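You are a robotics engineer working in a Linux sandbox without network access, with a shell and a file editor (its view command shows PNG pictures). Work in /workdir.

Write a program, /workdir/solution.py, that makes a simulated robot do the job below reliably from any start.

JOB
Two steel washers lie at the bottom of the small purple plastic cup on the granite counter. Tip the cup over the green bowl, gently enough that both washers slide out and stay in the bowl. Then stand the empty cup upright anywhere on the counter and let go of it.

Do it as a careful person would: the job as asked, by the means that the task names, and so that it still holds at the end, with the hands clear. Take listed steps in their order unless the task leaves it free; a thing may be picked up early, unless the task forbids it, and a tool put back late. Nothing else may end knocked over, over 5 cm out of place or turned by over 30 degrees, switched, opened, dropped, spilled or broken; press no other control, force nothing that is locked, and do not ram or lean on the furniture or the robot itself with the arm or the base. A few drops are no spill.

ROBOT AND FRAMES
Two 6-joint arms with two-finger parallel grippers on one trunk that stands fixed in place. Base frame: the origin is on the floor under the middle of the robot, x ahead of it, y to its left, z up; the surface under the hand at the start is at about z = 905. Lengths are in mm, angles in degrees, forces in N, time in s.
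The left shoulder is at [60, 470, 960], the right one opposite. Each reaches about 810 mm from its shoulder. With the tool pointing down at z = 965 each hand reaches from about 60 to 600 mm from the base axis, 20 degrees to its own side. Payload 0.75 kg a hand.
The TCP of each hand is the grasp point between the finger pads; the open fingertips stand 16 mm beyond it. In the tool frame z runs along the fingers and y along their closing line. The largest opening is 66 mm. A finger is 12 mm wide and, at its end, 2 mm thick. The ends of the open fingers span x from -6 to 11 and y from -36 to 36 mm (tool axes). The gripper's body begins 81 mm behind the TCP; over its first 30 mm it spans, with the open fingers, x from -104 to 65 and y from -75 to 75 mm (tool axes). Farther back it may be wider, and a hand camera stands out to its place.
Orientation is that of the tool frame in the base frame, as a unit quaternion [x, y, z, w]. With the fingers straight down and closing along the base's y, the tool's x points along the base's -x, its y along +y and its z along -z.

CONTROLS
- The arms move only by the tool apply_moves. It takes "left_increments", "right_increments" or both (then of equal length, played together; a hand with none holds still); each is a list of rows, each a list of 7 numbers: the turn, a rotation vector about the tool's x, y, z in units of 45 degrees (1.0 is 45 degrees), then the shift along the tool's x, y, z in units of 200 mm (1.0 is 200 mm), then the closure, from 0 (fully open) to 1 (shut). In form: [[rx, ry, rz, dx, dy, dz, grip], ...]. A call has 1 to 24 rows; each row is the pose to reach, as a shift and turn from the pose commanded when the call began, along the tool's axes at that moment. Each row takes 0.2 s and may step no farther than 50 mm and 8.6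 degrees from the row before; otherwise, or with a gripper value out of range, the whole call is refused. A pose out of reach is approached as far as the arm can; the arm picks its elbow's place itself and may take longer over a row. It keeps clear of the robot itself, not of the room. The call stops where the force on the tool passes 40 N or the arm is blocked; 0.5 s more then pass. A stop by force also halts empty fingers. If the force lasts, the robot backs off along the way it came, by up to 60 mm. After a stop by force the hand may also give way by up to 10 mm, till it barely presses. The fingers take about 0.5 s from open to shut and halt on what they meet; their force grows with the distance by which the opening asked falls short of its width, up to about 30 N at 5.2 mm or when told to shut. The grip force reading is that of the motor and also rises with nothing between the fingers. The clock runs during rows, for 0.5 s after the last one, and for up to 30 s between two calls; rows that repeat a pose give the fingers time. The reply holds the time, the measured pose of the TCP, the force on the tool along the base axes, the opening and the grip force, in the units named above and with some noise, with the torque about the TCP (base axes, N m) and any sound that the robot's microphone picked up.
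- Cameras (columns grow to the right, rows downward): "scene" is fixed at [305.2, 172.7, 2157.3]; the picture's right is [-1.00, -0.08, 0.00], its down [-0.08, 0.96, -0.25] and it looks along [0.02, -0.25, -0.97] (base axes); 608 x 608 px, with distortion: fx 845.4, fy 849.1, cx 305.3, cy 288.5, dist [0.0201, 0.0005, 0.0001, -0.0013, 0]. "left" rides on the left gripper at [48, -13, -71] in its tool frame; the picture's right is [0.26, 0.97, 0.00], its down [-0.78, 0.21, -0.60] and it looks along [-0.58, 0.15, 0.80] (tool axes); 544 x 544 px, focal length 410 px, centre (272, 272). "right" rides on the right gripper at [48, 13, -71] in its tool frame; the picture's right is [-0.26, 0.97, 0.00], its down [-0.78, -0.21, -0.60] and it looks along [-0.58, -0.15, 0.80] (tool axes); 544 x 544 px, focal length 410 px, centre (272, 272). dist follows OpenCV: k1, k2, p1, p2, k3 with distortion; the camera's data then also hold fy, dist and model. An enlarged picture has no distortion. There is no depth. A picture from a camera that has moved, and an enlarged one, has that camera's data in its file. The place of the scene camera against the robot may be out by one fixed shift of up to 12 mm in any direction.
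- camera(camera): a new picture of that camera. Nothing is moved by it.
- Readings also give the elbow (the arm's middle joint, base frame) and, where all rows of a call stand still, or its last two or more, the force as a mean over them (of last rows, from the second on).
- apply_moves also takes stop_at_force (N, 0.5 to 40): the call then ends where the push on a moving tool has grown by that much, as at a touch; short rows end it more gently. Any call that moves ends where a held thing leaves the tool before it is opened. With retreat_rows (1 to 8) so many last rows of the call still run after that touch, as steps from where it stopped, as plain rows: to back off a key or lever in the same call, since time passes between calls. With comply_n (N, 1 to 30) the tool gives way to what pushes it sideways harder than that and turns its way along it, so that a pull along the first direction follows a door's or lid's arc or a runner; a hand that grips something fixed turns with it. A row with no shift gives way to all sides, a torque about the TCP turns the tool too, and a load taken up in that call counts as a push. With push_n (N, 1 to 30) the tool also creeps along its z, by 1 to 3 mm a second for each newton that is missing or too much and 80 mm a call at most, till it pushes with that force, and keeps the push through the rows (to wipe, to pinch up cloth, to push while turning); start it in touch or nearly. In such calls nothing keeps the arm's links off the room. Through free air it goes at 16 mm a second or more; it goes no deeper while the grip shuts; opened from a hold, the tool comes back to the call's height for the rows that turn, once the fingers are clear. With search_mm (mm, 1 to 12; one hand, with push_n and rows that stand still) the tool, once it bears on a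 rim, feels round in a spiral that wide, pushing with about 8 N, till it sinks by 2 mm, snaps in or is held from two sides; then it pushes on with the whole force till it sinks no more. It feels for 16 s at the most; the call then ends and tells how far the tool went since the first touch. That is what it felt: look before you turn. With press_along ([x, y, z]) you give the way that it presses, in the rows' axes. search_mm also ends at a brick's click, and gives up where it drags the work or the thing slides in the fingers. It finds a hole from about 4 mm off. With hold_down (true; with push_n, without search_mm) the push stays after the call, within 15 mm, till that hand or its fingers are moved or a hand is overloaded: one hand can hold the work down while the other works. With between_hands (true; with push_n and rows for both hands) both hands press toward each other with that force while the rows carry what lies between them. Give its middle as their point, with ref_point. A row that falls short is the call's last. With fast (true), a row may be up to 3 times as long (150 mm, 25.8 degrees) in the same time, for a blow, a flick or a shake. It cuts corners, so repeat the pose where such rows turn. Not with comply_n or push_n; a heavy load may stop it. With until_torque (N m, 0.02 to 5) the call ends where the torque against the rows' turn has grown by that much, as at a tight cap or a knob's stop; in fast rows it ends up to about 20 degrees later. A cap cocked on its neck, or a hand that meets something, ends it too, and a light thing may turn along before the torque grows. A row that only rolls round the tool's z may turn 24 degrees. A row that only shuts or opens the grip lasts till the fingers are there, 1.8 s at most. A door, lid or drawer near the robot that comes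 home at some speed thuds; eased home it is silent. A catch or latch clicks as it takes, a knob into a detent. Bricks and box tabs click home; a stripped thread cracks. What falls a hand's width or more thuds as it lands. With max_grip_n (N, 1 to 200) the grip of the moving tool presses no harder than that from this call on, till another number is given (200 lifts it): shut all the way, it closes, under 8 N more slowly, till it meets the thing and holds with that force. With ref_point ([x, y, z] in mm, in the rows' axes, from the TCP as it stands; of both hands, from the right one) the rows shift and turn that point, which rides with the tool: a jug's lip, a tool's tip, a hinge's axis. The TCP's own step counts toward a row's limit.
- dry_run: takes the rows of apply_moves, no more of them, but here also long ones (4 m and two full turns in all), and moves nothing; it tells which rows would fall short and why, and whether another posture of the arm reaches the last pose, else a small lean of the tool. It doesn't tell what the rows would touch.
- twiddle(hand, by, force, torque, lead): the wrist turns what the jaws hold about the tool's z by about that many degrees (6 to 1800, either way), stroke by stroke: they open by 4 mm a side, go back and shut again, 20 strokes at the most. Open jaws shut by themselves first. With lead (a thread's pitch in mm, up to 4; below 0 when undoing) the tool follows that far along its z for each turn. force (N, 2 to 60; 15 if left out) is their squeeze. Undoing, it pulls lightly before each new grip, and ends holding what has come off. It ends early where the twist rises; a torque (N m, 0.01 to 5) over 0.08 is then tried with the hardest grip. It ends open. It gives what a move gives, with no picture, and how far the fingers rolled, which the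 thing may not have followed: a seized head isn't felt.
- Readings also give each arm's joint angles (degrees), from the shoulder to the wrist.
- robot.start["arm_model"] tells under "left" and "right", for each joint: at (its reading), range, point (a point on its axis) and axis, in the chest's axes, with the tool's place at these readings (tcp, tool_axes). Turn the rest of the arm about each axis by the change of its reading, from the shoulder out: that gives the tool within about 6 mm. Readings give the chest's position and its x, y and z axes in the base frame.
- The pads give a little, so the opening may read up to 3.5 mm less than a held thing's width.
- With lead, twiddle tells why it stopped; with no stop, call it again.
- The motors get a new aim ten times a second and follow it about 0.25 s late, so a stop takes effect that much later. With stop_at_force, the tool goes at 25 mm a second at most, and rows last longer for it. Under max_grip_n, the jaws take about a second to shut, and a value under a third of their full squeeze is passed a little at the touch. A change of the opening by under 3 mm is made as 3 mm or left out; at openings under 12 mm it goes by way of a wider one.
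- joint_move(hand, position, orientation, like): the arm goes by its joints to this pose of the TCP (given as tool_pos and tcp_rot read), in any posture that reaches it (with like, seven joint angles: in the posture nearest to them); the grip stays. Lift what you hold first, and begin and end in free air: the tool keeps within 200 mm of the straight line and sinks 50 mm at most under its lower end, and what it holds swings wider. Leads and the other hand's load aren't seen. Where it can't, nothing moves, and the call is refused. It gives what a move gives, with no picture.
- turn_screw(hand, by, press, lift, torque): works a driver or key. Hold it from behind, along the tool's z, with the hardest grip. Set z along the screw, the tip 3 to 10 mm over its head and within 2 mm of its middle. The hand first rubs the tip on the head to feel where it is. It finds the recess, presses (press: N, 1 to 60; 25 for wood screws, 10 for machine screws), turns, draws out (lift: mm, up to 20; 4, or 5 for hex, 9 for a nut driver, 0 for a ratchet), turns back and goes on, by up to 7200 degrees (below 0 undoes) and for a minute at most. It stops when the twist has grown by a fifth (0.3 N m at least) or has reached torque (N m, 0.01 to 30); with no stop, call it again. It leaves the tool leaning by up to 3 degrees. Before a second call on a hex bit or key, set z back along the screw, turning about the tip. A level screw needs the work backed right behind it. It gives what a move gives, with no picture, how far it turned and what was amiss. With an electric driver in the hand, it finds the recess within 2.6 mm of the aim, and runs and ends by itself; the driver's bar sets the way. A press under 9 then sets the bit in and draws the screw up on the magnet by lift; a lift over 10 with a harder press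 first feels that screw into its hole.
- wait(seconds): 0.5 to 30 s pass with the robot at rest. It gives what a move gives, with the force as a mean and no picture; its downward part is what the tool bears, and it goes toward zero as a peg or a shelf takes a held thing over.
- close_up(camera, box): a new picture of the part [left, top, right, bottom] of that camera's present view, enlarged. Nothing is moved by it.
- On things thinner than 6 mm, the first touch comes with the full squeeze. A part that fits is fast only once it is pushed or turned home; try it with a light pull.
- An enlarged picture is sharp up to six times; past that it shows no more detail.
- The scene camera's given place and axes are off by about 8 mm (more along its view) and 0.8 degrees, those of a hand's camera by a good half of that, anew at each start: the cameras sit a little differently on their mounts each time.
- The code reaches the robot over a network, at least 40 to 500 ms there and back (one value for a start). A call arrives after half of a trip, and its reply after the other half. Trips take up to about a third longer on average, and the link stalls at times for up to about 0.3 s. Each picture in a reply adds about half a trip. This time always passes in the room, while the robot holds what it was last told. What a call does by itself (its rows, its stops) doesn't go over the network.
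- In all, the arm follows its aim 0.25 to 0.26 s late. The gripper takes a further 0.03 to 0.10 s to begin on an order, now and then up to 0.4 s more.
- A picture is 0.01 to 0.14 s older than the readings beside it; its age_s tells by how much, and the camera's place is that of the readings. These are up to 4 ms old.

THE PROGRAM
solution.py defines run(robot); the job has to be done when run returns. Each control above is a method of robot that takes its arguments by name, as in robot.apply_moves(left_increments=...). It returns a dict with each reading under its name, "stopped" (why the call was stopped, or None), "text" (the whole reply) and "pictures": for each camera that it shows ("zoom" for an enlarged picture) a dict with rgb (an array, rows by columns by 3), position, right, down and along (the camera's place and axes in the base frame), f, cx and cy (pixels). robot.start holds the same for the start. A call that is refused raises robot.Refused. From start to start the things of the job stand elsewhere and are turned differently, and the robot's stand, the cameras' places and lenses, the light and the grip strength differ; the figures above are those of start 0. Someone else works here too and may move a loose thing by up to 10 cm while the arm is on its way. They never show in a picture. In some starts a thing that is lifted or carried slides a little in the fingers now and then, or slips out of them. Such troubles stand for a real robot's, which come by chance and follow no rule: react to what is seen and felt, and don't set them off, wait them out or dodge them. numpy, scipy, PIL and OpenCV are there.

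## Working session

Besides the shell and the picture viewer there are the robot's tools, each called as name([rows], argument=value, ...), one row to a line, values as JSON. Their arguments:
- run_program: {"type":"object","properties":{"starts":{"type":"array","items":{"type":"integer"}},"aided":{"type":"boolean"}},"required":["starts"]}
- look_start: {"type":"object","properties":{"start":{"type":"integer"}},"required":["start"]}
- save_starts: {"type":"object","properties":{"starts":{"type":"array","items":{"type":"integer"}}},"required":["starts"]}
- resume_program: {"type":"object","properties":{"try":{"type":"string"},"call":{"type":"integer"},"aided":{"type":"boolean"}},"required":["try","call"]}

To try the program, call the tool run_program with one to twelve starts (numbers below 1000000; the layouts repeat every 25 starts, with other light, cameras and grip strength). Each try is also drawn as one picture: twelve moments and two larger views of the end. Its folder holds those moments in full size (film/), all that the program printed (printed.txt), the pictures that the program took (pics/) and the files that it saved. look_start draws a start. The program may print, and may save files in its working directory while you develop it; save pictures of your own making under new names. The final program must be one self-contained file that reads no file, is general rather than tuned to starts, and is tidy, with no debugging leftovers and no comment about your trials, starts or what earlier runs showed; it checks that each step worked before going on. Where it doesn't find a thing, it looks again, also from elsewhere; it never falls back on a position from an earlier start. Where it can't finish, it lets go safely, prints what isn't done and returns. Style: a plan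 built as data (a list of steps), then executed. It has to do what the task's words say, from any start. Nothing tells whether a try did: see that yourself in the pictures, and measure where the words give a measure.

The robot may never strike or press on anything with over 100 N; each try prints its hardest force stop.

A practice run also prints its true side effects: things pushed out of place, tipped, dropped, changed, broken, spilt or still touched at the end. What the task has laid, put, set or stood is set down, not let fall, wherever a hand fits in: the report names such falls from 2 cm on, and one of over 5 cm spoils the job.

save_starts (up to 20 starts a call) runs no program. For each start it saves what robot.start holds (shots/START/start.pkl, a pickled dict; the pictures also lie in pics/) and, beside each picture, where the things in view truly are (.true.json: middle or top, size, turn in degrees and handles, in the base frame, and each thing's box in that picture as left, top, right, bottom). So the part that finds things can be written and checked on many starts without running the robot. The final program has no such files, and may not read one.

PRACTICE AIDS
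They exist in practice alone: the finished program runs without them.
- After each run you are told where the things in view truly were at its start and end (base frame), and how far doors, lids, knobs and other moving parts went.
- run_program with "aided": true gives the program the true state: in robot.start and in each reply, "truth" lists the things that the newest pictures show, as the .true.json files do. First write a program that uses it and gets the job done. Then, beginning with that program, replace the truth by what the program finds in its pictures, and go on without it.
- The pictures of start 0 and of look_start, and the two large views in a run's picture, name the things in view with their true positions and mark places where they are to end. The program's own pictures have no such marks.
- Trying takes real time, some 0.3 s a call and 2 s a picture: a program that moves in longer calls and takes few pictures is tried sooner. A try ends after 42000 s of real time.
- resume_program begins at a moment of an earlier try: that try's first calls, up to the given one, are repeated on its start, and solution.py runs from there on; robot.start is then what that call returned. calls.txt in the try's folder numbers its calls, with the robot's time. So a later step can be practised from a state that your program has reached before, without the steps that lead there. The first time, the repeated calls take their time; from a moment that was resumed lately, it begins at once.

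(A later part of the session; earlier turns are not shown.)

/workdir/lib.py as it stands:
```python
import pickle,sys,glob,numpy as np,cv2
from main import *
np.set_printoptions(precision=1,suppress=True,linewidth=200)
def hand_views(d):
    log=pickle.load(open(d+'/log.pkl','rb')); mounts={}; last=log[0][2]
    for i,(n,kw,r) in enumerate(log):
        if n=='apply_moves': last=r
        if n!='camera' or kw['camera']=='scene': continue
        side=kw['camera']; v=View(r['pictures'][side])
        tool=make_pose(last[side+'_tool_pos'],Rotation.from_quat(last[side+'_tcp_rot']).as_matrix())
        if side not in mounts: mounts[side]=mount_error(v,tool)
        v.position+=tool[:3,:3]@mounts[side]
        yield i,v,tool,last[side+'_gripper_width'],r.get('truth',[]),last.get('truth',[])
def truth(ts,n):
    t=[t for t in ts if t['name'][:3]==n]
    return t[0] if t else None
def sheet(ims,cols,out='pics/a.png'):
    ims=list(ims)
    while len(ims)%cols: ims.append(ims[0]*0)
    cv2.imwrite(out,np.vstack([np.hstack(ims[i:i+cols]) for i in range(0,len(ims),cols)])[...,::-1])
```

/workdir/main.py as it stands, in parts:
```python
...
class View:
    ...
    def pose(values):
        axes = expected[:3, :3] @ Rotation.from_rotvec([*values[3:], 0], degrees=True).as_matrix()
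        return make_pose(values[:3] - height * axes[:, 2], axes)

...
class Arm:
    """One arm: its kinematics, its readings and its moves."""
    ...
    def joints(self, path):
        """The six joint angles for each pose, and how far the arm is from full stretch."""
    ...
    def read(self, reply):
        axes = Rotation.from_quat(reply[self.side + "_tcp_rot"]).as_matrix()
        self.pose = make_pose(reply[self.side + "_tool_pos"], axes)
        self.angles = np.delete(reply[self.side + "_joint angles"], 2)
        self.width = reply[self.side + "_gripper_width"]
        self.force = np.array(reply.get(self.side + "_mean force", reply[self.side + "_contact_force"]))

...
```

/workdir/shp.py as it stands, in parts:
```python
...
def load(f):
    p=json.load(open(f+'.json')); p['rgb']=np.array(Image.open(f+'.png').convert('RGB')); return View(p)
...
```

```bash
cd /workdir && cat runs/015_start202/out.txt | cut -c1-200
```

```text
== find the cup and the bowl
survey [437.  121.8 914. ] [ 423.3 -125.5  914. ]
== choose a grip
plan 5.7 right [37.5 33. ] 1
== look into the bowl
  #2 t7.1 r n12 z1115.8 Fz6.6 w66.0   
  #3 t10.8 r n15 z1100.8 Fz5.3 w66.0   
mount [ 1.5  0.4 -0.8]
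bowl [ 449.5 -107.   984.2] [-2.9  0.6 57.2] [26.1 18.5 10.2]
  #6 t12.5 r n3 z1111.0 Fz-6.9 w66.0   
mount [ 0.7  0.  -1.1]
bowl [ 449.  -107.3  981.7] [-3.   0.8 57.2] [-0.4 -0.3 -2.5]
steel 0.0
== look into the cup
  #9 t16.1 r n13 z1108.6 Fz-8.8 w66.0   
  #10 t19.3 r n13 z1084.9 Fz-1.6 w66.0   
mount [ 7.1  0.4 -4.9]
cup [ 450.8  141.1 1000.4] [-0.8 -0.2 57.3] [-15.    1.9  -6.4]
  #13 t20.7 r n1 z1046.3 Fz-1.8 w66.0   
mount [ 1.5  0.  -0.4]
cup [450.4 144.  998. ] [-2.2  1.3 57.2] [-0.4  2.9 -2.4]
empty False
== close in on the cup
  #16 t22.9 r n6 z1057.7 Fz-0.5 w66.0   
  #17 t23.7 r n1 z1084.0 Fz-7.4 w66.0   
  #18 t24.4 r n1 z1073.3 Fz3.7 w66.0   
cup [ 451.   145.2 1001.1] [-1.9  0.9 57.3] [0.5 1.2 3.1]
  #20 t26.5 r n7 z997.2 Fz5.7 w66.0   
  #21 t27.5 r n2 z1019.7 Fz-8.8 w66.0   
  #22 t28.2 r n1 z1017.2 Fz1.2 w66.0   
cup [ 447.   148.5 1002. ] [-2.2  1.1 57.2] [-4.   3.3  0.9]
  #25 t29.9 r n4 z985.6 Fz-2.5 w66.0   
  #26 t30.6 r n1 z985.9 Fz0.0 w66.0   
  #27 t31.5 r n1 z989.6 Fz-0.5 w66.0   
cup [ 445.2  148.6 1001.1] [-2.3  1.1 57.2] [-1.8  0.  -0.9]
  #29 t32.8 r n3 z970.9 Fz-3.0 w66.0   
  #30 t33.6 r n1 z970.0 Fz-3.0 w66.0   
  #31 t34.3 r n1 z973.9 Fz-0.6 w66.0   
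cup [ 444.3  148.5 1000.1] [-2.4  1.1 57.2] [-0.9 -0.1 -1. ]
== pick up the cup
  #33 t36.8 r n5 z974.1 Fz-0.49 w50.0   
held [ 22.9  -0.3 -13.3] [ 48.   -0.3 -31.3] centre [447.1 146.7 958.2] 2.9
  #35 t38.5 r n5 z992.9 Fz-10.1 w50.0   
held [ 23.3  -0.1 -13.1] [ 48.   -0.3 -31.2] centre [448.1 145.8 977.1] 2.9
== carry the cup to the bowl
pour (4.684231846460196, 1.4763727961306756) [ 452.2 -108.1  921.8]
  #38 t43.8 r n22 z1064.0 Fz-3.8 w50.0   
held [ 23.1  -0.  -13.3] [ 48.2  -0.3 -31. ] centre [ 436.1 -107.9 1048.3] 3.2
under [-3.9  5.2 -0. ]
== tip the cup
  #41 t44.9 r n1 z1055.5 Fz-4.2 w50.0   
  #42 t45.8 r n1 z1060.3 Fz-4.4 w50.0   
  #43 t48.7 r n12 z1035.7 Fz-2.7 w50.0   
held [ 24.1   0.8 -13. ] [ 48.1  -0.5 -31.1] centre [ 445.8  -67.5 1026.3] 58.6
  #46 t52.2 r n13 z1020.4 Fz6.2 w50.0   
held [ 25.3   1.  -13.1] [ 48.2  -0.3 -30.9] centre [ 461.   -68.1 1018.1] 90.8
  #48 t55.3 r n12 z1017.2 Fz-1.1 w50.0   
held [ 25.4   0.5 -13.1] [ 48.5  -0.4 -30.5] centre [ 467.4  -77.5 1018.7] 105.7
  #50 t58.5 r n12 z1010.1 Fz-3.1 w50.0   
held [ 26.1  -0.5 -13.1] [ 48.6  -0.8 -30.3] centre [ 472.4 -101.4 1014.1] 118.3
  #52 t63.0 r n19 z1038.4 Fz-5.9 w50.0   
  #53 t67.0 r n17 z1070.9 Fz0.6 w50.0   
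held [ 23.3   0.  -13.4] [ 48.2  -0.3 -30.9] centre [ 431.8 -102.8 1055.4] 3.9
== set the cup down
  #56 t71.5 r n17 z1000.1 Fz0.1 w50.0   
held [ 23.2   0.  -13. ] [ 48.2  -0.3 -30.9] centre [ 589.2 -206.8  984.2] 3.0
  #58 t73.4 r n6 z981.5 Fz4.8 w50.0   
  #59 t74.4 r n2 z979.5 Fz4.4 w50.0   
  #60 t75.3 r n2 z978.0 Fz5.9 w50.0   
  #61 t76.2 r n2 z976.0 Fz5.2 w50.0   
  #62 t77.2 r n2 z975.8 Fz5.1 w50.0   
  #63 t78.2 r n2 z975.7 Fz7.4 w50.0   
  #64 t78.9 r n1 z975.6 Fz2.6 w49.6   
held [ 23.3  -0.2 -13.2] [ 48.5  -0.4 -30.5] centre [ 587.4 -205.9  959.9] 2.8
== let go of the cup
  #66 t80.8 r n5 z975.2 Fz3.46 w65.6   
  #67 t84.6 r n16 z1072.7 Fz-9.0 w65.6   
cup [ 590.1 -210.9 1001.3] [-1.1  2.4 57.2] [ 4.2 -6.4 -1. ]
== check that the cup is empty
  #69 t86.7 r n6 z1081.4 Fz-4.0 w65.6   
mount [ 1.5 -0.4 -0.8]
cup [ 588.6 -212.6 1000.3] [-2.1  2.3 57.2] [-1.5 -1.7 -1. ]
empty True
== check that the washers are in the bowl
  #72 t90.0 r n11 z1107.4 Fz1.8 w65.6   
mount [ 1.9  0.4 -0.4]
bowl [ 448.8 -105.5  984. ] [-3.6  1.  57.2] [ 3.6 -3.4  2.3]
steel 1.79
== park the left arm
== park the right arm
  #75 t94.2 r n16 z1134.8 Fz-9.7 w65.6   
  #76 t97.2 r n12 z1180.0 Fz-10.7 w65.6   
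Done: both washers are in the bowl and the empty cup stands on the counter.
```

View /workdir/runs/015_start203/film.png

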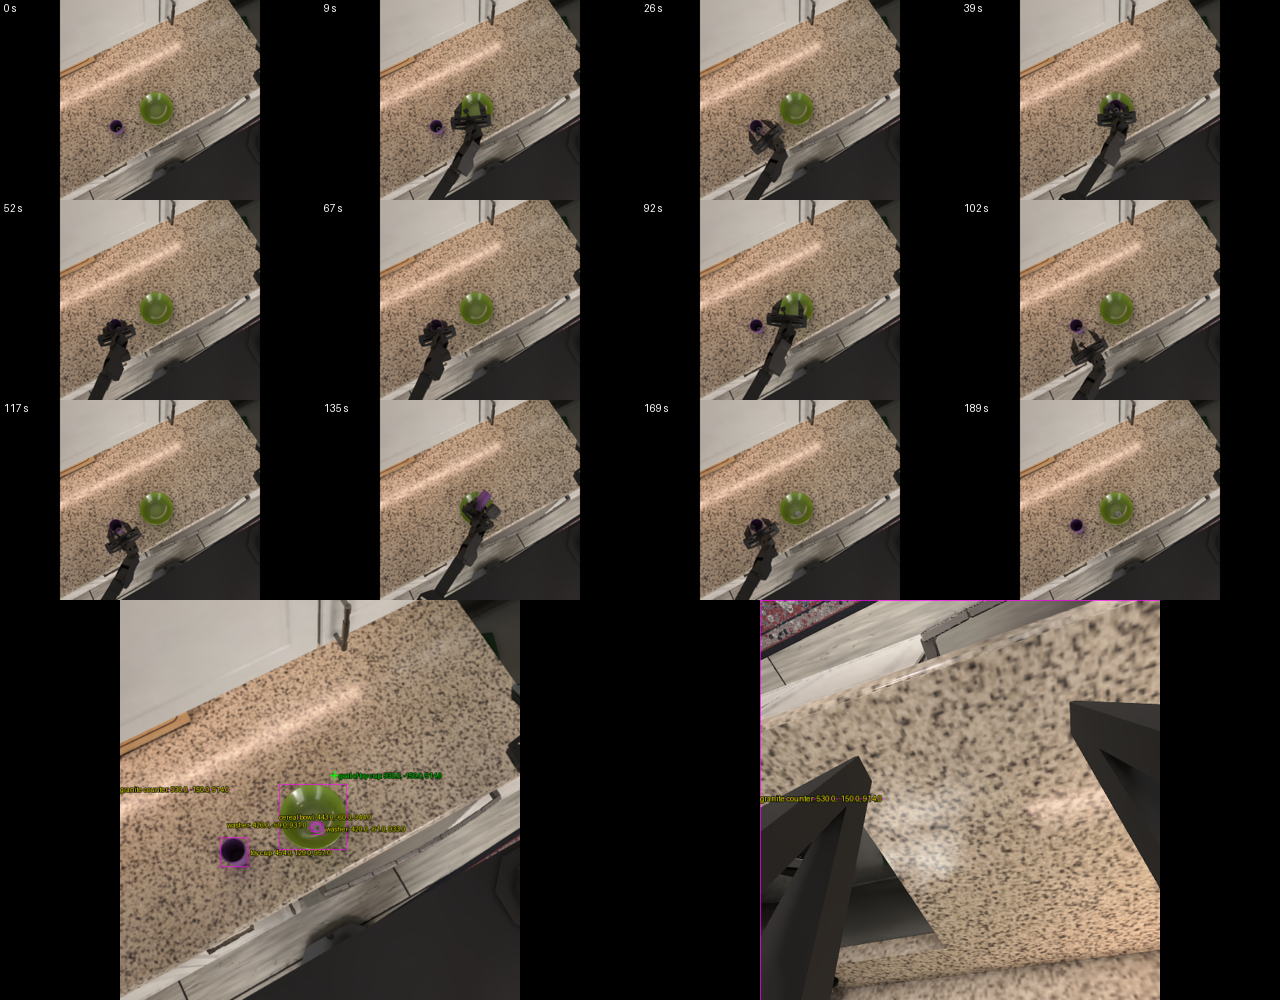

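```bash
cd /workdir && cat > q1.py <<'E'
from lib import *
import sys
log=pickle.load(open(sys.argv[1]+'/log.pkl','rb'))
for i in map(int,sys.argv[2:]):
    n,kw,r=log[i]; print('#',i,n)
    print('\n'.join(l for l in r['text'].split('\n') if not l.startswith(('right','chest'))))
    for k,v in kw.items():
        if 'incr' in k: print((np.array(v)*[45,45,45,200,200,200,1]))
E
python3 q1.py runs/015_start203 25 28 29 30
```

```text
# 25 apply_moves
clock: 37.7
left_tool_pos: [439.0, -48.9, 1050.6]
left_tcp_rot: [0.9, -0.193, 0.384, 0.067]
left_contact_force: [-15.0, 26.9, -9.7]
left_moment: [-0.17, -0.18, -0.11]
left_gripper_width: 47.5
left_gripper_force: 9.5
left_joint angles: [62.1, 36.7, 0.0, 48.6, -32.1, 60.6, -134.8]
left_elbow: [166.0, 269.0, 1165.0]
left joints allow a turn about the tool's z of: [40.0, -310.0]
[[  0.6  -0.6  -0.1  -6.2  -4.8   1.2   1. ]
 [ -1.2  -1.9   3.5 -18.4  13.9   5.3   1. ]
 [ -3.4  -2.6   5.2 -16.9  26.5  -0.5   1. ]
 [ -5.6  -3.4   6.8 -14.9  39.   -6.7   1. ]
 [ -8.7  -3.2   6.5  18.1  47.2 -32.8   1. ]
 [ -9.6  -4.8  10.1  11.9  62.8 -32.9   1. ]
 [-12.3  -5.5  11.7  16.4  76.9 -40.7   1. ]
 [-14.5  -6.3  13.3  14.5  89.3 -44.5   1. ]
 [-16.7  -7.   14.9  12.2 101.8 -47.9   1. ]
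 [-18.9  -7.7  16.6  10.  114.2 -51.5   1. ]
 [-21.1  -8.5  18.2   7.5 126.6 -54.8   1. ]
 [-23.3  -9.2  19.8  -0.5 139.  -54.7   1. ]
 [-25.6  -9.9  21.4  -1.7 151.4 -58.8   1. ]
 [-27.4 -10.8  23.1  -0.6 162.5 -64.2   1. ]
 [-29.6 -11.6  24.8   0.9 174.9 -70.    1. ]
 [-29.6 -11.6  24.8   0.9 174.9 -70.    1. ]]
# 28 apply_moves
clock: 40.4
left_tool_pos: [442.8, -55.4, 1056.9]
left_tcp_rot: [0.916, -0.202, 0.342, 0.06]
left_contact_force: [-17.4, 29.2, -12.3]
left_moment: [-0.15, -0.21, -0.07]
left_gripper_width: 47.5
left_gripper_force: 9.6
left_joint angles: [61.1, 44.7, 0.0, 30.5, -25.4, 72.7, -143.1]
left_elbow: [181.9, 248.0, 1131.9]
left joints allow a turn about the tool's z of: [30.0, -310.0]
[[-0.  -2.7 -0.2  5.3 -0.7  0.6  1. ]
 [-0.1 -5.3 -0.2  9.7  0.1 -0.   1. ]]
# 29 apply_moves
clock: 41.9
left_tool_pos: [444.2, -56.1, 1047.2]
left_tcp_rot: [0.932, -0.106, 0.335, 0.091]
left_contact_force: [-9.9, 19.6, -10.4]
left_moment: [-0.17, -0.26, -0.07]
left_gripper_width: 46.8
left_gripper_force: 9.8
left_joint angles: [61.1, 44.5, 0.0, 32.7, -25.9, 71.1, -130.5]
left_elbow: [182.1, 248.8, 1131.9]
left joints allow a turn about the tool's z of: [40.0, -300.0]
stops so far: 1, the hardest at 40 N
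stopped in row 4 (left hand): the force on the tool passed its limit at 40 N (the readings are from after the stop); the commanded pose is now the measured one
[[ -0.6   2.1  -7.3  11.5  -4.6 -17.7   1. ]
 [ -0.7   2.1 -13.3   8.5  -3.3 -13.8   1. ]
 [ -1.    2.  -19.1   4.5   0.8 -11.    1. ]
 [ -1.1   2.  -25.1   1.8   2.1  -7.2   1. ]
 [ -1.2   1.9 -31.1  -0.8   3.4  -3.4   1. ]
 [ -1.3   1.8 -37.1  -3.2   4.6   0.4   1. ]
 [  0.5   0.2 -42.  -23.2   8.4  29.1   1. ]
 [ -0.2   0.8 -48.4 -18.5  10.3  26.8   1. ]
 [  0.3   0.5 -54.4 -18.6   9.9  26.3   1. ]
 [  0.   -0.1 -60.6 -18.9  12.4  26.2   1. ]
 [  0.   -0.1 -66.6 -18.2  13.   26.6   1. ]
 [  0.   -0.1 -72.6 -16.9  13.5  26.5   1. ]
 [  0.   -0.1 -78.6 -16.3  13.9  27.2   1. ]
 [  0.   -0.1 -84.6 -15.4  14.2  27.6   1. ]
 [  0.   -0.1 -90.6 -14.4  14.3  28.    1. ]
 [  0.1   0.  -96.8 -12.7  11.5  29.9   1. ]]
# 30 wait
clock: 44.3
left_tool_pos: [444.4, -56.1, 1047.5]
left_tcp_rot: [0.932, -0.107, 0.335, 0.091]
left_contact_force: [-7.5, 14.3, -6.4]
left_mean force: [-8.09, 15.09, -7.43]
left_moment: [-0.06, -0.04, -0.12]
left_gripper_width: 46.8
left_gripper_force: 9.8
left_joint angles: [61.1, 44.5, 0.0, 32.6, -25.9, 71.1, -130.6]
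left_elbow: [182.1, 248.8, 1131.9]
stops so far: 1, the hardest at 40 N
```

```bash
cd /workdir && cat > q2.py <<'E'
from lib import *
import os
class R: pass
rows=[]
for d in sorted(glob.glob('runs/0*')):
    if not os.path.exists(d+'/log.pkl'): continue
    log=pickle.load(open(d+'/log.pkl','rb')); r=R(); r.start=log[0][2]
    if 'arm_model' not in r.start: continue
    arms={s:Arm(r,s) for s in('left','right')}
    for i,(n,kw,rep) in enumerate(log):
        if n!='apply_moves': continue
        s='left' if 'left_increments' in kw else 'right'; a=arms[s]; a.read(rep)
        ang,sl=a.joints(a.pose[None])
        rows.append((int(d[5:8]),int(d.split('start')[1]),i,sl[0],a.angles[2],a.angles[4],np.linalg.norm(rep[s+'_contact_force']),bool(rep['stopped'])))
rows=np.array(rows); np.save('q2.npy',rows)
for lo,hi in [(0,10),(10,15),(15,20),(20,25),(25,30),(30,40),(40,50),(50,70),(70,100),(100,600)]:
    m=(rows[:,3]>=lo)&(rows[:,3]<hi)
    if m.any(): print(lo,hi,m.sum(),len({tuple(x) for x in rows[m,:2]}),'elbow',np.median(rows[m,4]),np.percentile(rows[m,6],[50,90,99,100]))
print(rows[rows[:,7]>0]); print(rows[rows[:,6]>30])
E
python3 q2.py
```

```text
0 10 11 5 elbow 30.4 [31.4 36.5 37.5 37.6]
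10 15 32 6 elbow 34.9 [28.9 36.7 37.8 37.9]
15 20 15 7 elbow 38.5 [30.2 36.7 37.4 37.5]
20 25 20 10 elbow 43.2 [28.9 31.  36.5 36.9]
25 30 20 11 elbow 46.25 [22.5 34.1 38.6 39.2]
30 40 94 28 elbow 50.25 [25.6 31.4 34.  35.7]
40 50 113 43 elbow 55.9 [17.9 28.1 33.5 33.9]
50 70 400 74 elbow 63.6 [12.2 24.6 27.8 30.3]
70 100 962 98 elbow 72.6 [13.  22.5 25.1 28.3]
100 600 2264 100 elbow 87.85 [ 9.6 19.  22.3 30.5]
[[  8.   35.   65.   12.9  34.9  54.6  29.4   1. ]
 [ 15.  203.   29.   10.3  32.7  71.1  24.3   1. ]]
[[  6.   10.   10.   33.2  49.4  32.1  31.2   0. ]
 [  6.   10.   11.   31.9  48.8  32.6  30.1   0. ]
 [  6.   10.   12.   32.5  49.1  32.4  35.7   0. ]
 [  6.   10.   14.   14.2  36.4  36.   36.2   0. ]
 [  6.   10.   34.    8.5  31.   40.5  35.5   0. ]
 [  6.   10.   45.   13.5  35.8  35.4  30.7   0. ]
 [  7.   12.   44.   28.   46.1  44.7  30.7   0. ]
 [  7.   12.   45.   26.4  45.3  44.5  33.9   0. ]
 [  7.    2.   19.   47.9  57.2  33.1  30.4   0. ]
 [  7.    2.   24.   40.8  53.4  29.1  31.7   0. ]
 [  7.    3.   17.   18.2  39.4  66.   35.4   0. ]
 [  7.    3.   18.   25.1  44.2  59.9  39.2   0. ]
 [  7.    3.   20.   44.4  55.4  49.1  33.9   0. ]
 [  7.    3.   24.   18.2  39.6  63.4  36.9   0. ]
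 [  7.    3.   25.   12.9  35.1  68.9  36.5   0. ]
 [  8.   35.    9.   40.8  53.4  39.2  33.7   0. ]
 [  8.   35.   18.   32.   48.6  33.1  31.2   0. ]
 [  8.   35.   20.   14.8  36.5  36.1  36.    0. ]
 [  8.   35.   44.   10.4  32.4  39.6  37.9   0. ]
 [  8.   35.   46.   12.   33.8  37.8  36.7   0. ]
 [  8.   35.   47.   12.5  34.3  37.4  36.9   0. ]
 [  8.   35.   48.   12.6  34.8  37.   36.3   0. ]
 [  8.   35.   49.   13.6  35.4  36.5  35.9   0. ]
 [  8.   35.   50.   13.8  35.7  36.2  35.7   0. ]
 [  8.   35.   51.   14.6  36.3  35.8  36.7   0. ]
 [  8.   35.   53.   15.7  37.   35.1  36.5   0. ]
 [  8.   35.   55.   16.   37.7  34.2  37.5   0. ]
 [  8.   35.   56.   16.3  37.8  34.1  35.7   0. ]
 [  8.   77.    3.   24.1  43.8  42.8  30.6   0. ]
 [  8.   77.   36.   48.8  57.6  22.9  30.6   0. ]
 [  9.  102.    6.   36.7  51.1  44.   31.6   0. ]
 [  9.  102.   40.   36.1  51.   35.3  32.    0. ]
 [  9.   17.    4.   10.9  32.9  57.9  30.9   0. ]
 [  9.   30.    6.   41.4  54.   40.7  30.    0. ]
 [ 11.  112.   31.   33.6  49.7  43.2  30.2   0. ]
 [ 11.  112.   36.   39.3  52.8  36.8  31.5   0. ]
 [ 11.  112.   38.   52.9  59.4  30.7  30.3   0. ]
 [ 11.  113.   68.  293.6 129.3  36.4  30.5   0. ]
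 [ 11.  115.   26.   35.4  50.6  36.2  30.    0. ]
 [ 11.  115.   29.   36.7  51.3  34.7  33.8   0. ]
 [ 11.  115.   30.   37.9  52.   34.1  30.6   0. ]
 [ 11.  115.   32.   31.2  48.   34.8  30.4   0. ]
 [ 11.  115.   39.   25.6  44.7  33.3  35.9   0. ]
 [ 11.  115.   62.   24.1  43.6  43.2  30.5   0. ]
 [ 11.   32.   49.    8.6  31.   66.   31.4   0. ]
 [ 11.   32.   51.    7.4  29.2  67.   36.3   0. ]
 [ 11.   32.   52.    8.3  30.4  66.3  37.6   0. ]
 [ 11.   32.   53.    8.5  30.7  66.   36.5   0. ]
 [ 11.   32.   54.   10.2  32.3  65.1  37.5   0. ]
 [ 11.   32.   55.   10.6  32.7  64.6  36.5   0. ]
 [ 11.   32.   56.   13.   35.   63.3  34.8   0. ]
 [ 11.   32.   60.   19.3  40.4  71.8  30.2   0. ]
 [ 11.   32.   62.   35.2  50.4  48.7  30.9   0. ]
 [ 13.  132.   23.   16.8  38.5  58.1  30.4   0. ]
 [ 13.  137.   42.   44.8  55.5  32.9  32.7   0. ]
 [ 13.  137.   44.   37.6  51.8  38.7  31.9   0. ]
 [ 14.  146.   36.   34.5  50.1  32.   32.7   0. ]
 [ 14.  150.   66.   22.6  42.8  54.3  30.4   0. ]
 [ 15.  202.   26.   36.1  51.2  37.5  33.2   0. ]
 [ 15.  202.   27.   37.1  51.7  37.2  32.1   0. ]
 [ 15.  202.   29.   19.6  40.7  40.2  33.5   0. ]
 [ 15.  202.   31.   20.8  41.5  38.6  36.9   0. ]
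 [ 15.  202.   33.   21.8  42.2  38.1  34.8   0. ]
 [ 15.  203.   25.   32.   48.6  60.6  32.3   0. ]
 [ 15.  203.   28.    8.5  30.5  72.7  36.1   0. ]]
```

run_program(starts=[212,213,214,215,216,217,218,219,220,221,222,223])

```text
start 212: the program ran to its end; ended at 110 s after 70 calls; force stops 0; side effects: none; picture: runs/016_start212/film.png
truly, at the start (base frame, mm): toy cup middle [400.0, 119.0, 957.0], turned -90.0 degrees; cereal bowl middle [386.0, -130.0, 944.0], turned 116.0 degrees; washer middle [400.0, 119.0, 921.0], turned -90.0 degrees; granite counter top [480.0, 100.0, 914.0], turned -90.0 degrees; narrow cabinet drawer middle [481.0, 487.0, 775.0], slid to 0.0 (shut 0.0, open 400.0)
truly, at the end (base frame, mm): toy cup middle [400.0, 121.0, 957.0], turned -101.0 degrees; cereal bowl middle [386.0, -130.0, 944.0], turned 116.0 degrees; washer middle [364.0, -112.0, 931.0], turned 75.0 degrees; washer middle [402.0, -115.0, 931.0], turned -56.0 degrees; granite counter top [480.0, 100.0, 914.0], turned -90.0 degrees; narrow cabinet drawer middle [481.0, 487.0, 775.0], slid to 0.0 (shut 0.0, open 400.0)
truly, parts that move: narrow cabinet drawer slides from 0 (shut) to 400 (open) mm: 0 at the start, 0 to 0 on the way, 0 at the end
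Done: both washers are in the bowl and the empty cup stands on the counter.

start 213: the program ran to its end; ended at 116 s after 61 calls; force stops 0; side effects: none; picture: runs/016_start213/film.png
truly, at the start (base frame, mm): toy cup middle [400.0, 199.0, 957.0], turned -90.0 degrees; cereal bowl middle [445.0, -13.0, 944.0], turned -25.0 degrees; washer middle [400.0, 199.0, 921.0], turned -90.0 degrees; granite counter top [480.0, 0.0, 914.0], turned -90.0 degrees; narrow cabinet drawer middle [481.0, 387.0, 775.0], slid to 0.0 (shut 0.0, open 400.0)
truly, at the end (base frame, mm): toy cup middle [401.0, 198.0, 957.0], turned -99.0 degrees; cereal bowl middle [445.0, -13.0, 944.0], turned -25.0 degrees; washer middle [457.0, -21.0, 931.0], turned -24.0 degrees; washer middle [472.0, -36.0, 935.0], turned 23.0 degrees; granite counter top [480.0, 0.0, 914.0], turned -90.0 degrees
truly, parts that move: narrow cabinet drawer slides from 0 (shut) to 400 (open) mm: 0 at the start, 0 to 0 on the way, 0 at the end
Done: both washers are in the bowl and the empty cup stands on the counter.

start 214: the program ran to its end; ended at 86 s after 63 calls; force stops 0; side effects: none; picture: runs/016_start214/film.png
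truly, at the start (base frame, mm): toy cup middle [450.0, -31.0, 957.0], turned -90.0 degrees; cereal bowl middle [453.0, -186.0, 944.0], turned -50.0 degrees; granite counter top [530.0, -50.0, 914.0], turned -90.0 degrees; toaster cancel button middle [566.0, 749.0, 961.0], slid to -0.0 (shut 0.0, open 3.0)
truly, at the end (base frame, mm): toy cup middle [450.0, -32.0, 957.0], turned -90.0 degrees; cereal bowl middle [453.0, -186.0, 944.0], turned -50.0 degrees; washer middle [431.0, -205.0, 932.0], turned 169.0 degrees; washer middle [444.0, -193.0, 931.0], turned 93.0 degrees; granite counter top [530.0, -50.0, 914.0], turned -90.0 degrees; toaster cancel button middle [566.0, 749.0, 961.0], slid to -0.0 (shut 0.0, open 3.0)
truly, parts that move: toaster cancel button slides from 0 (shut) to 3 (open) mm: -0 at the start, -0 to -0 on the way, -0 at the end; dishwasher start button slides from 0 (shut) to 3 (open) mm: -0 at the start, -0 to -0 on the way, -0 at the end; narrow cabinet drawer slides from 0 (shut) to 400 (open) mm: 0 at the start, 0 to 0 on the way, 0 at the end
Done: both washers are in the bowl and the empty cup stands on the counter.

start 215: the program ran to its end; ended at 93 s after 66 calls; force stops 0; side effects: none; picture: runs/016_start215/film.png
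truly, at the start (base frame, mm): toy cup middle [547.0, 140.0, 957.0], turned -90.0 degrees; cereal bowl middle [496.0, -90.0, 944.0], turned -84.0 degrees; washer middle [547.0, 140.0, 921.0], turned -90.0 degrees; granite counter top [480.0, 0.0, 914.0], turned -90.0 degrees
truly, at the end (base frame, mm): toy cup middle [547.0, 141.0, 957.0], turned -96.0 degrees; cereal bowl middle [496.0, -90.0, 944.0], turned -84.0 degrees; washer middle [502.0, -99.0, 932.0], turned 101.0 degrees; washer middle [500.0, -78.0, 931.0], turned 60.0 degrees; granite counter top [480.0, 0.0, 914.0], turned -90.0 degrees
truly, parts that move: garbage disposal switch turns from -24 (shut) to 24 (open) degrees: -24 at the start, -24 to -24 on the way, -24 at the end
Done: both washers are in the bowl and the empty cup stands on the counter.

start 216: the program ran to its end; ended at 89 s after 64 calls; force stops 0; side effects: none; picture: runs/016_start216/film.png
truly, at the start (base frame, mm): toy cup middle [314.0, 40.0, 957.0], turned -90.0 degrees; cereal bowl middle [441.0, -130.0, 944.0], turned -16.0 degrees; washer middle [314.0, 40.0, 921.0], turned -90.0 degrees; granite counter top [480.0, -100.0, 914.0], turned -90.0 degrees; toaster dial middle [510.0, 769.0, 961.0], turned to 120.0 degrees (shut 0.0, open 240.0)
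truly, at the end (base frame, mm): toy cup middle [315.0, 40.0, 957.0], turned -103.0 degrees; cereal bowl middle [441.0, -130.0, 944.0], turned -16.0 degrees; washer middle [429.0, -117.0, 931.0], turned 128.0 degrees; washer middle [414.0, -140.0, 931.0], turned 101.0 degrees; granite counter top [480.0, -100.0, 914.0], turned -90.0 degrees; toaster dial middle [510.0, 769.0, 961.0], turned to 120.0 degrees (shut 0.0, open 240.0)
truly, parts that move: toaster dial turns from 0 (shut) to 240 (open) degrees: 120 at the start, 120 to 120 on the way, 120 at the end; narrow cabinet drawer slides from 0 (shut) to 400 (open) mm: 0 at the start, 0 to 0 on the way, 0 at the end
Done: both washers are in the bowl and the empty cup stands on the counter.

start 217: the program ran to its end; ended at 84 s after 59 calls; force stops 0; side effects: none; picture: runs/016_start217/film.png
truly, at the start (base frame, mm): toy cup middle [500.0, -52.0, 957.0], turned -90.0 degrees; cereal bowl middle [423.0, -176.0, 944.0], turned -96.0 degrees; washer middle [500.0, -52.0, 921.0], turned -90.0 degrees; granite counter top [580.0, -50.0, 914.0], turned -90.0 degrees; dishwasher start button middle [376.0, -375.0, 835.0], slid to -0.0 (shut 0.0, open 3.0)
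truly, at the end (base frame, mm): toy cup middle [501.0, -52.0, 957.0], turned -90.0 degrees; cereal bowl middle [423.0, -176.0, 944.0], turned -96.0 degrees; washer middle [409.0, -201.0, 933.0], turned -100.0 degrees; washer middle [412.0, -200.0, 931.0], turned -144.0 degrees; granite counter top [580.0, -50.0, 914.0], turned -90.0 degrees; dishwasher start button middle [376.0, -375.0, 835.0], slid to -0.0 (shut 0.0, open 3.0)
truly, parts that move: dishwasher start button slides from 0 (shut) to 3 (open) mm: -0 at the start, -0 to -0 on the way, -0 at the end; narrow cabinet drawer slides from 0 (shut) to 400 (open) mm: 0 at the start, 0 to 0 on the way, 0 at the end
Done: both washers are in the bowl and the empty cup stands on the counter.

start 218: the program ran to its end; ended at 109 s after 62 calls; force stops 0; side effects: none; picture: runs/016_start218/film.png
truly, at the start (base frame, mm): toy cup middle [450.0, 185.0, 957.0], turned -90.0 degrees; cereal bowl middle [435.0, -50.0, 944.0], turned 172.0 degrees; washer middle [450.0, 185.0, 921.0], turned -90.0 degrees; granite counter top [530.0, -50.0, 914.0], turned -90.0 degrees
truly, at the end (base frame, mm): toy cup middle [451.0, 184.0, 957.0], turned -91.0 degrees; cereal bowl middle [435.0, -50.0, 944.0], turned 172.0 degrees; washer middle [424.0, -42.0, 933.0], turned 11.0 degrees; washer middle [414.0, -44.0, 931.0], turned 24.0 degrees; granite counter top [530.0, -50.0, 914.0], turned -90.0 degrees
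truly, parts that move: narrow cabinet drawer slides from 0 (shut) to 400 (open) mm: 0 at the start, 0 to 0 on the way, 0 at the end
Done: both washers are in the bowl and the empty cup stands on the counter.

start 219: the program ran to its end; ended at 86 s after 63 calls; force stops 0; side effects: none; picture: runs/016_start219/film.png
truly, at the start (base frame, mm): toy cup middle [543.0, 140.0, 957.0], turned -90.0 degrees; cereal bowl middle [456.0, -27.0, 944.0], turned -86.0 degrees; washer middle [543.0, 140.0, 921.0], turned -90.0 degrees; granite counter top [530.0, 0.0, 914.0], turned -90.0 degrees
truly, at the end (base frame, mm): toy cup middle [543.0, 138.0, 957.0], turned -91.0 degrees; cereal bowl middle [456.0, -27.0, 944.0], turned -86.0 degrees; washer middle [474.0, -53.0, 931.0], turned 88.0 degrees; washer middle [451.0, -39.0, 931.0], turned 19.0 degrees; granite counter top [530.0, 0.0, 914.0], turned -90.0 degrees
truly, parts that move: narrow cabinet drawer slides from 0 (shut) to 400 (open) mm: 0 at the start, 0 to 0 on the way, 0 at the end
Done: both washers are in the bowl and the empty cup stands on the counter.

start 220: the program ran to its end; ended at 109 s after 68 calls; force stops 0; side effects: none; picture: runs/016_start220/film.png
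truly, at the start (base frame, mm): toy cup middle [450.0, -24.0, 957.0], turned -90.0 degrees; cereal bowl middle [533.0, -272.0, 944.0], turned 65.0 degrees; washer middle [450.0, -24.0, 921.0], turned -90.0 degrees; granite counter top [530.0, -100.0, 914.0], turned -90.0 degrees; toaster cancel button middle [566.0, 699.0, 961.0], slid to -0.0 (shut 0.0, open 3.0)
truly, at the end (base frame, mm): toy cup middle [454.0, -24.0, 957.0], turned -91.0 degrees; cereal bowl middle [533.0, -272.0, 944.0], turned 65.0 degrees; washer middle [536.0, -266.0, 933.0], turned 137.0 degrees; washer middle [529.0, -273.0, 931.0], turned 105.0 degrees; granite counter top [530.0, -100.0, 914.0], turned -90.0 degrees; toaster cancel button middle [566.0, 699.0, 961.0], slid to -0.0 (shut 0.0, open 3.0)
truly, parts that move: toaster cancel button slides from 0 (shut) to 3 (open) mm: -0 at the start, -0 to -0 on the way, -0 at the end; narrow cabinet drawer slides from 0 (shut) to 400 (open) mm: 0 at the start, 0 to 0 on the way, 0 at the end
Done: both washers are in the bowl and the empty cup stands on the counter.

start 221: the program ran to its end; ended at 98 s after 64 calls; force stops 0; side effects: none; picture: runs/016_start221/film.png
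truly, at the start (base frame, mm): toy cup middle [523.0, 90.0, 957.0], turned -90.0 degrees; cereal bowl middle [415.0, -71.0, 944.0], turned 19.0 degrees; washer middle [523.0, 90.0, 921.0], turned -90.0 degrees; granite counter top [480.0, -50.0, 914.0], turned -90.0 degrees; toaster cancel button middle [516.0, 749.0, 961.0], slid to -0.0 (shut 0.0, open 3.0)
truly, at the end (base frame, mm): toy cup middle [526.0, 92.0, 957.0], turned -92.0 degrees; cereal bowl middle [415.0, -71.0, 944.0], turned 19.0 degrees; washer middle [407.0, -47.0, 931.0], turned -18.0 degrees; washer middle [410.0, -54.0, 933.0], turned -28.0 degrees; granite counter top [480.0, -50.0, 914.0], turned -90.0 degrees
truly, parts that move: toaster cancel button slides from 0 (shut) to 3 (open) mm: -0 at the start, -0 to -0 on the way, -0 at the end
Done: both washers are in the bowl and the empty cup stands on the counter.

start 222: the program ran to its end; ended at 115 s after 65 calls; force stops 0; side effects: none; picture: runs/016_start222/film.png
truly, at the start (base frame, mm): toy cup middle [395.0, 140.0, 957.0], turned -90.0 degrees; cereal bowl middle [432.0, -29.0, 944.0], turned -103.0 degrees; washer middle [395.0, 140.0, 921.0], turned -90.0 degrees; granite counter top [530.0, 0.0, 914.0], turned -90.0 degrees
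truly, at the end (base frame, mm): toy cup middle [397.0, 143.0, 957.0], turned -119.0 degrees; cereal bowl middle [432.0, -29.0, 944.0], turned -103.0 degrees; washer middle [433.0, -53.0, 932.0], turned -148.0 degrees; washer middle [446.0, -36.0, 931.0], turned -122.0 degrees; granite counter top [530.0, 0.0, 914.0], turned -90.0 degrees
truly, parts that move: narrow cabinet drawer slides from 0 (shut) to 400 (open) mm: 0 at the start, 0 to 0 on the way, 0 at the end
Done: both washers are in the bowl and the empty cup stands on the counter.

start 223: the program ran to its end; ended at 78 s after 64 calls; force stops 0; side effects: none; picture: runs/016_start223/film.png
truly, at the start (base frame, mm): toy cup middle [450.0, -71.0, 957.0], turned -90.0 degrees; cereal bowl middle [540.0, -261.0, 944.0], turned -162.0 degrees; washer middle [450.0, -71.0, 921.0], turned -90.0 degrees; granite counter top [530.0, -100.0, 914.0], turned -90.0 degrees; toaster cancel button middle [566.0, 699.0, 961.0], slid to -0.0 (shut 0.0, open 3.0)
truly, at the end (base frame, mm): toy cup middle [451.0, -70.0, 957.0], turned -84.0 degrees; cereal bowl middle [540.0, -261.0, 944.0], turned -162.0 degrees; washer middle [538.0, -266.0, 932.0], turned 66.0 degrees; washer middle [517.0, -258.0, 931.0], turned 31.0 degrees; granite counter top [530.0, -100.0, 914.0], turned -90.0 degrees; toaster cancel button middle [566.0, 699.0, 961.0], slid to -0.0 (shut 0.0, open 3.0)
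truly, parts that move: toaster cancel button slides from 0 (shut) to 3 (open) mm: -0 at the start, -0 to -0 on the way, -0 at the end; narrow cabinet drawer slides from 0 (shut) to 400 (open) mm: 0 at the start, 0 to 0 on the way, 0 at the end; garbage disposal switch turns from -24 (shut) to 24 (open) degrees: -24 at the start, -24 to -24 on the way, -24 at the end
Done: both washers are in the bowl and the empty cup stands on the counter.
```

run_program(starts=[224,5225,17226,90227,333228,41229,777230,8231,650232,12233,999234,54235])

```text
start 224: the program ran to its end; ended at 84 s after 64 calls; force stops 0; side effects: none; picture: runs/017_start224/film.png
truly, at the start (base frame, mm): toy cup middle [400.0, 73.0, 957.0], turned -90.0 degrees; cereal bowl middle [524.0, -110.0, 944.0], turned -40.0 degrees; washer middle [400.0, 73.0, 921.0], turned -90.0 degrees; granite counter top [480.0, -200.0, 914.0], turned -90.0 degrees; toaster cancel button middle [516.0, 599.0, 961.0], slid to -0.0 (shut 0.0, open 3.0); toaster dial middle [510.0, 669.0, 961.0], turned to 120.0 degrees (shut 0.0, open 240.0); toaster lever middle [605.0, 635.0, 1023.0], slid to -0.0 (shut 0.0, open 60.0); toaster middle [645.0, 635.0, 1001.0], turned -90.0 degrees
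truly, at the end (base frame, mm): toy cup middle [400.0, 73.0, 957.0], turned -90.0 degrees; cereal bowl middle [524.0, -110.0, 944.0], turned -40.0 degrees; washer middle [513.0, -116.0, 933.0], turned 134.0 degrees; washer middle [505.0, -112.0, 931.0], turned 112.0 degrees; granite counter top [480.0, -200.0, 914.0], turned -90.0 degrees; toaster cancel button middle [516.0, 599.0, 961.0], slid to -0.0 (shut 0.0, open 3.0); toaster dial middle [510.0, 669.0, 961.0], turned to 120.0 degrees (shut 0.0, open 240.0); toaster lever middle [605.0, 635.0, 1023.0], slid to -0.0 (shut 0.0, open 60.0); toaster middle [645.0, 635.0, 1001.0], turned -90.0 degrees
truly, parts that move: toaster cancel button slides from 0 (shut) to 3 (open) mm: -0 at the start, -0 to -0 on the way, -0 at the end; toaster dial turns from 0 (shut) to 240 (open) degrees: 120 at the start, 120 to 120 on the way, 120 at the end; toaster lever slides from 0 (shut) to 60 (open) mm: -0 at the start, -0 to -0 on the way, -0 at the end
Done: both washers are in the bowl and the empty cup stands on the counter.

start 5225: the program ran to its end; ended at 98 s after 69 calls; force stops 0; side effects: none; picture: runs/017_start5225/film.png
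truly, at the start (base frame, mm): toy cup middle [354.0, 140.0, 957.0], turned -90.0 degrees; cereal bowl middle [432.0, -173.0, 944.0], turned 159.0 degrees; washer middle [354.0, 140.0, 921.0], turned -90.0 degrees; granite counter top [480.0, 0.0, 914.0], turned -90.0 degrees; toaster cancel button middle [516.0, 799.0, 961.0], slid to -0.0 (shut 0.0, open 3.0)
truly, at the end (base frame, mm): toy cup middle [354.0, 140.0, 957.0], turned -100.0 degrees; cereal bowl middle [432.0, -173.0, 944.0], turned 159.0 degrees; washer middle [439.0, -164.0, 932.0], turned 178.0 degrees; washer middle [421.0, -178.0, 931.0], turned 142.0 degrees; granite counter top [480.0, 0.0, 914.0], turned -90.0 degrees; toaster cancel button middle [516.0, 799.0, 961.0], slid to -0.0 (shut 0.0, open 3.0)
truly, parts that move: toaster cancel button slides from 0 (shut) to 3 (open) mm: -0 at the start, -0 to -0 on the way, -0 at the end
Done: both washers are in the bowl and the empty cup stands on the counter.

start 17226: the program ran to its end; ended at 77 s after 62 calls; force stops 0; side effects: none; picture: runs/017_start17226/film.png
truly, at the start (base frame, mm): toy cup middle [500.0, -74.0, 957.0], turned -90.0 degrees; cereal bowl middle [539.0, -238.0, 944.0], turned -95.0 degrees; washer middle [500.0, -74.0, 921.0], turned -90.0 degrees; granite counter top [580.0, -50.0, 914.0], turned -90.0 degrees; dishwasher start button middle [376.0, -375.0, 835.0], slid to -0.0 (shut 0.0, open 3.0)
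truly, at the end (base frame, mm): toy cup middle [500.0, -74.0, 957.0], turned -92.0 degrees; cereal bowl middle [539.0, -238.0, 944.0], turned -95.0 degrees; washer middle [510.0, -232.0, 931.0], turned 91.0 degrees; washer middle [512.0, -247.0, 932.0], turned -162.0 degrees; granite counter top [580.0, -50.0, 914.0], turned -90.0 degrees
truly, parts that move: dishwasher start button slides from 0 (shut) to 3 (open) mm: -0 at the start, -0 to -0 on the way, -0 at the end
Done: both washers are in the bowl and the empty cup stands on the counter.

start 90227: the program ran to its end; ended at 113 s after 65 calls; force stops 0; side effects: none; picture: runs/017_start90227/film.png
truly, at the start (base frame, mm): toy cup middle [450.0, 140.0, 957.0], turned -90.0 degrees; cereal bowl middle [438.0, -112.0, 944.0], turned -132.0 degrees; washer middle [450.0, 140.0, 921.0], turned -90.0 degrees; granite counter top [580.0, 0.0, 914.0], turned -90.0 degrees; dishwasher start button middle [376.0, -325.0, 835.0], slid to -0.0 (shut 0.0, open 3.0)
truly, at the end (base frame, mm): toy cup middle [451.0, 138.0, 957.0], turned -92.0 degrees; cereal bowl middle [438.0, -112.0, 944.0], turned -132.0 degrees; washer middle [423.0, -95.0, 932.0], turned 3.0 degrees; washer middle [440.0, -100.0, 931.0], turned 88.0 degrees; granite counter top [580.0, 0.0, 914.0], turned -90.0 degrees; dishwasher start button middle [376.0, -325.0, 835.0], slid to -0.0 (shut 0.0, open 3.0)
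truly, parts that move: dishwasher start button slides from 0 (shut) to 3 (open) mm: -0 at the start, -0 to -0 on the way, -0 at the end; narrow cabinet drawer slides from 0 (shut) to 400 (open) mm: 0 at the start, 0 to 0 on the way, 0 at the end
Done: both washers are in the bowl and the empty cup stands on the counter.

start 333228: the program ran to its end; ended at 93 s after 65 calls; force stops 0; side effects: none; picture: runs/017_start333228/film.png
truly, at the start (base frame, mm): toy cup middle [450.0, 132.0, 957.0], turned -90.0 degrees; cereal bowl middle [443.0, -60.0, 944.0], turned -169.0 degrees; washer middle [450.0, 132.0, 921.0], turned -90.0 degrees; granite counter top [530.0, -150.0, 914.0], turned -90.0 degrees; toaster cancel button middle [566.0, 649.0, 961.0], slid to -0.0 (shut 0.0, open 3.0); toaster lever middle [655.0, 685.0, 1023.0], slid to -0.0 (shut 0.0, open 60.0)
truly, at the end (base frame, mm): toy cup middle [451.0, 130.0, 957.0], turned -89.0 degrees; cereal bowl middle [443.0, -60.0, 944.0], turned -169.0 degrees; washer middle [447.0, -46.0, 932.0], turned 80.0 degrees; washer middle [430.0, -47.0, 931.0], turned 60.0 degrees; granite counter top [530.0, -150.0, 914.0], turned -90.0 degrees
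truly, parts that move: toaster cancel button slides from 0 (shut) to 3 (open) mm: -0 at the start, -0 to -0 on the way, -0 at the end; toaster lever slides from 0 (shut) to 60 (open) mm: -0 at the start, -0 to -0 on the way, -0 at the end; narrow cabinet drawer slides from 0 (shut) to 400 (open) mm: 0 at the start, 0 to 0 on the way, 0 at the end
Done: both washers are in the bowl and the empty cup stands on the counter.

start 41229: the program ran to its end; ended at 164 s after 96 calls; force stops 0; side effects: none; picture: runs/017_start41229/film.png
truly, at the start (base frame, mm): toy cup middle [450.0, 197.0, 957.0], turned -90.0 degrees; cereal bowl middle [490.0, -118.0, 944.0], turned 162.0 degrees; washer middle [450.0, 197.0, 921.0], turned -90.0 degrees; granite counter top [530.0, -50.0, 914.0], turned -90.0 degrees
truly, at the end (base frame, mm): toy cup middle [394.0, 55.0, 957.0], turned -92.0 degrees; cereal bowl middle [490.0, -118.0, 944.0], turned 162.0 degrees; washer middle [494.0, -129.0, 932.0], turned 140.0 degrees; washer middle [479.0, -135.0, 931.0], turned 148.0 degrees; granite counter top [530.0, -50.0, 914.0], turned -90.0 degrees
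truly, parts that move: narrow cabinet drawer slides from 0 (shut) to 400 (open) mm: 0 at the start, 0 to 0 on the way, 0 at the end
Done: both washers are in the bowl and the empty cup stands on the counter.

start 777230: the program ran to its end; ended at 93 s after 64 calls; force stops 0; side effects: none; picture: runs/017_start777230/film.png
truly, at the start (base frame, mm): toy cup middle [545.0, 90.0, 957.0], turned -90.0 degrees; cereal bowl middle [483.0, -58.0, 944.0], turned 9.0 degrees; washer middle [545.0, 90.0, 921.0], turned -90.0 degrees; granite counter top [530.0, -50.0, 914.0], turned -90.0 degrees
truly, at the end (base frame, mm): toy cup middle [546.0, 91.0, 957.0], turned -96.0 degrees; cereal bowl middle [483.0, -58.0, 944.0], turned 8.0 degrees; washer middle [472.0, -53.0, 933.0], turned -34.0 degrees; washer middle [467.0, -53.0, 931.0], turned -22.0 degrees; granite counter top [530.0, -50.0, 914.0], turned -90.0 degrees
truly, parts that move: narrow cabinet drawer slides from 0 (shut) to 400 (open) mm: 0 at the start, 0 to 0 on the way, 0 at the end
Done: both washers are in the bowl and the empty cup stands on the counter.

start 8231: the program ran to its end; ended at 100 s after 64 calls; force stops 0; side effects: none; picture: runs/017_start8231/film.png
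truly, at the start (base frame, mm): toy cup middle [361.0, 90.0, 957.0], turned -90.0 degrees; cereal bowl middle [490.0, -104.0, 944.0], turned -110.0 degrees; washer middle [361.0, 90.0, 921.0], turned -90.0 degrees
truly, at the end (base frame, mm): toy cup middle [363.0, 89.0, 957.0], turned -81.0 degrees; cereal bowl middle [490.0, -104.0, 944.0], turned -111.0 degrees; washer middle [484.0, -118.0, 933.0], turned 143.0 degrees; washer middle [486.0, -123.0, 931.0], turned 155.0 degrees
truly, parts that move: toaster dial turns from 0 (shut) to 240 (open) degrees: 120 at the start, 120 to 120 on the way, 120 at the end
Done: both washers are in the bowl and the empty cup stands on the counter.

start 650232: the program ran to its end; ended at 102 s after 63 calls; force stops 0; side effects: none; picture: runs/017_start650232/film.png
truly, at the start (base frame, mm): toy cup middle [500.0, 52.0, 957.0], turned -90.0 degrees; cereal bowl middle [427.0, -131.0, 944.0], turned -87.0 degrees; washer middle [500.0, 52.0, 921.0], turned -90.0 degrees; granite counter top [580.0, -50.0, 914.0], turned -90.0 degrees; dishwasher start button middle [376.0, -375.0, 835.0], slid to -0.0 (shut 0.0, open 3.0)
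truly, at the end (base frame, mm): toy cup middle [504.0, 55.0, 957.0], turned -98.0 degrees; cereal bowl middle [427.0, -131.0, 944.0], turned -87.0 degrees; washer middle [413.0, -116.0, 931.0], turned -52.0 degrees; washer middle [447.0, -127.0, 931.0], turned 173.0 degrees; granite counter top [580.0, -50.0, 914.0], turned -90.0 degrees; dishwasher start button middle [376.0, -375.0, 835.0], slid to -0.0 (shut 0.0, open 3.0)
truly, parts that move: dishwasher start button slides from 0 (shut) to 3 (open) mm: -0 at the start, -0 to -0 on the way, -0 at the end; narrow cabinet drawer slides from 0 (shut) to 400 (open) mm: 0 at the start, 0 to 0 on the way, 0 at the end
Done: both washers are in the bowl and the empty cup stands on the counter.

start 12233: the program ran to its end; ended at 90 s after 62 calls; force stops 0; side effects: none; picture: runs/017_start12233/film.png
truly, at the start (base frame, mm): toy cup middle [450.0, 259.0, 957.0], turned -90.0 degrees; cereal bowl middle [441.0, -1.0, 944.0], turned -102.0 degrees; washer middle [450.0, 259.0, 921.0], turned -90.0 degrees; granite counter top [530.0, -50.0, 914.0], turned -90.0 degrees
truly, at the end (base frame, mm): toy cup middle [455.0, 254.0, 957.0], turned -79.0 degrees; cereal bowl middle [441.0, -1.0, 944.0], turned -102.0 degrees; washer middle [431.0, -8.0, 931.0], turned -152.0 degrees; washer middle [444.0, 26.0, 931.0], turned -70.0 degrees; granite counter top [530.0, -50.0, 914.0], turned -90.0 degrees
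truly, parts that move: narrow cabinet drawer slides from 0 (shut) to 400 (open) mm: 0 at the start, 0 to 0 on the way, 0 at the end
Done: both washers are in the bowl and the empty cup stands on the counter.

start 999234: the program ran to its end; ended at 81 s after 65 calls; force stops 0; side effects: none; picture: runs/017_start999234/film.png
truly, at the start (base frame, mm): toy cup middle [500.0, 248.0, 957.0], turned -90.0 degrees; cereal bowl middle [459.0, 76.0, 944.0], turned -13.0 degrees; washer middle [500.0, 248.0, 921.0], turned -90.0 degrees; granite counter top [580.0, 200.0, 914.0], turned -90.0 degrees; sink tip-out front middle [401.0, -683.0, 790.0], turned to -0.0 degrees (shut 0.0, open 38.0)
truly, at the end (base frame, mm): toy cup middle [502.0, 251.0, 957.0], turned -74.0 degrees; cereal bowl middle [459.0, 76.0, 944.0], turned -13.0 degrees; washer middle [468.0, 90.0, 931.0], turned -54.0 degrees; washer middle [447.0, 77.0, 931.0], turned -115.0 degrees; granite counter top [580.0, 200.0, 914.0], turned -90.0 degrees; sink tip-out front middle [401.0, -683.0, 790.0], turned to -0.0 degrees (shut 0.0, open 38.0)
truly, parts that move: sink tip-out front turns from 0 (shut) to 38 (open) degrees: -0 at the start, -0 to -0 on the way, -0 at the end
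Done: both washers are in the bowl and the empty cup stands on the counter.

start 54235: the program ran to its end; ended at 175 s after 100 calls; force stops 0; side effects: none; picture: runs/017_start54235/film.png
truly, at the start (base frame, mm): toy cup middle [544.0, 90.0, 957.0], turned -90.0 degrees; cereal bowl middle [546.0, -102.0, 944.0], turned -2.0 degrees; washer middle [544.0, 90.0, 921.0], turned -90.0 degrees; granite counter top [480.0, -50.0, 914.0], turned -90.0 degrees; toaster cancel button middle [516.0, 749.0, 961.0], slid to -0.0 (shut 0.0, open 3.0)
truly, at the end (base frame, mm): toy cup middle [454.0, 7.0, 957.0], turned -82.0 degrees; cereal bowl middle [546.0, -102.0, 944.0], turned -2.0 degrees; washer middle [575.0, -109.0, 931.0], turned -57.0 degrees; washer middle [547.0, -98.0, 931.0], turned -30.0 degrees; granite counter top [480.0, -50.0, 914.0], turned -90.0 degrees
truly, parts that move: toaster cancel button slides from 0 (shut) to 3 (open) mm: -0 at the start, -0 to -0 on the way, -0 at the end
Done: both washers are in the bowl and the empty cup stands on the counter.
```

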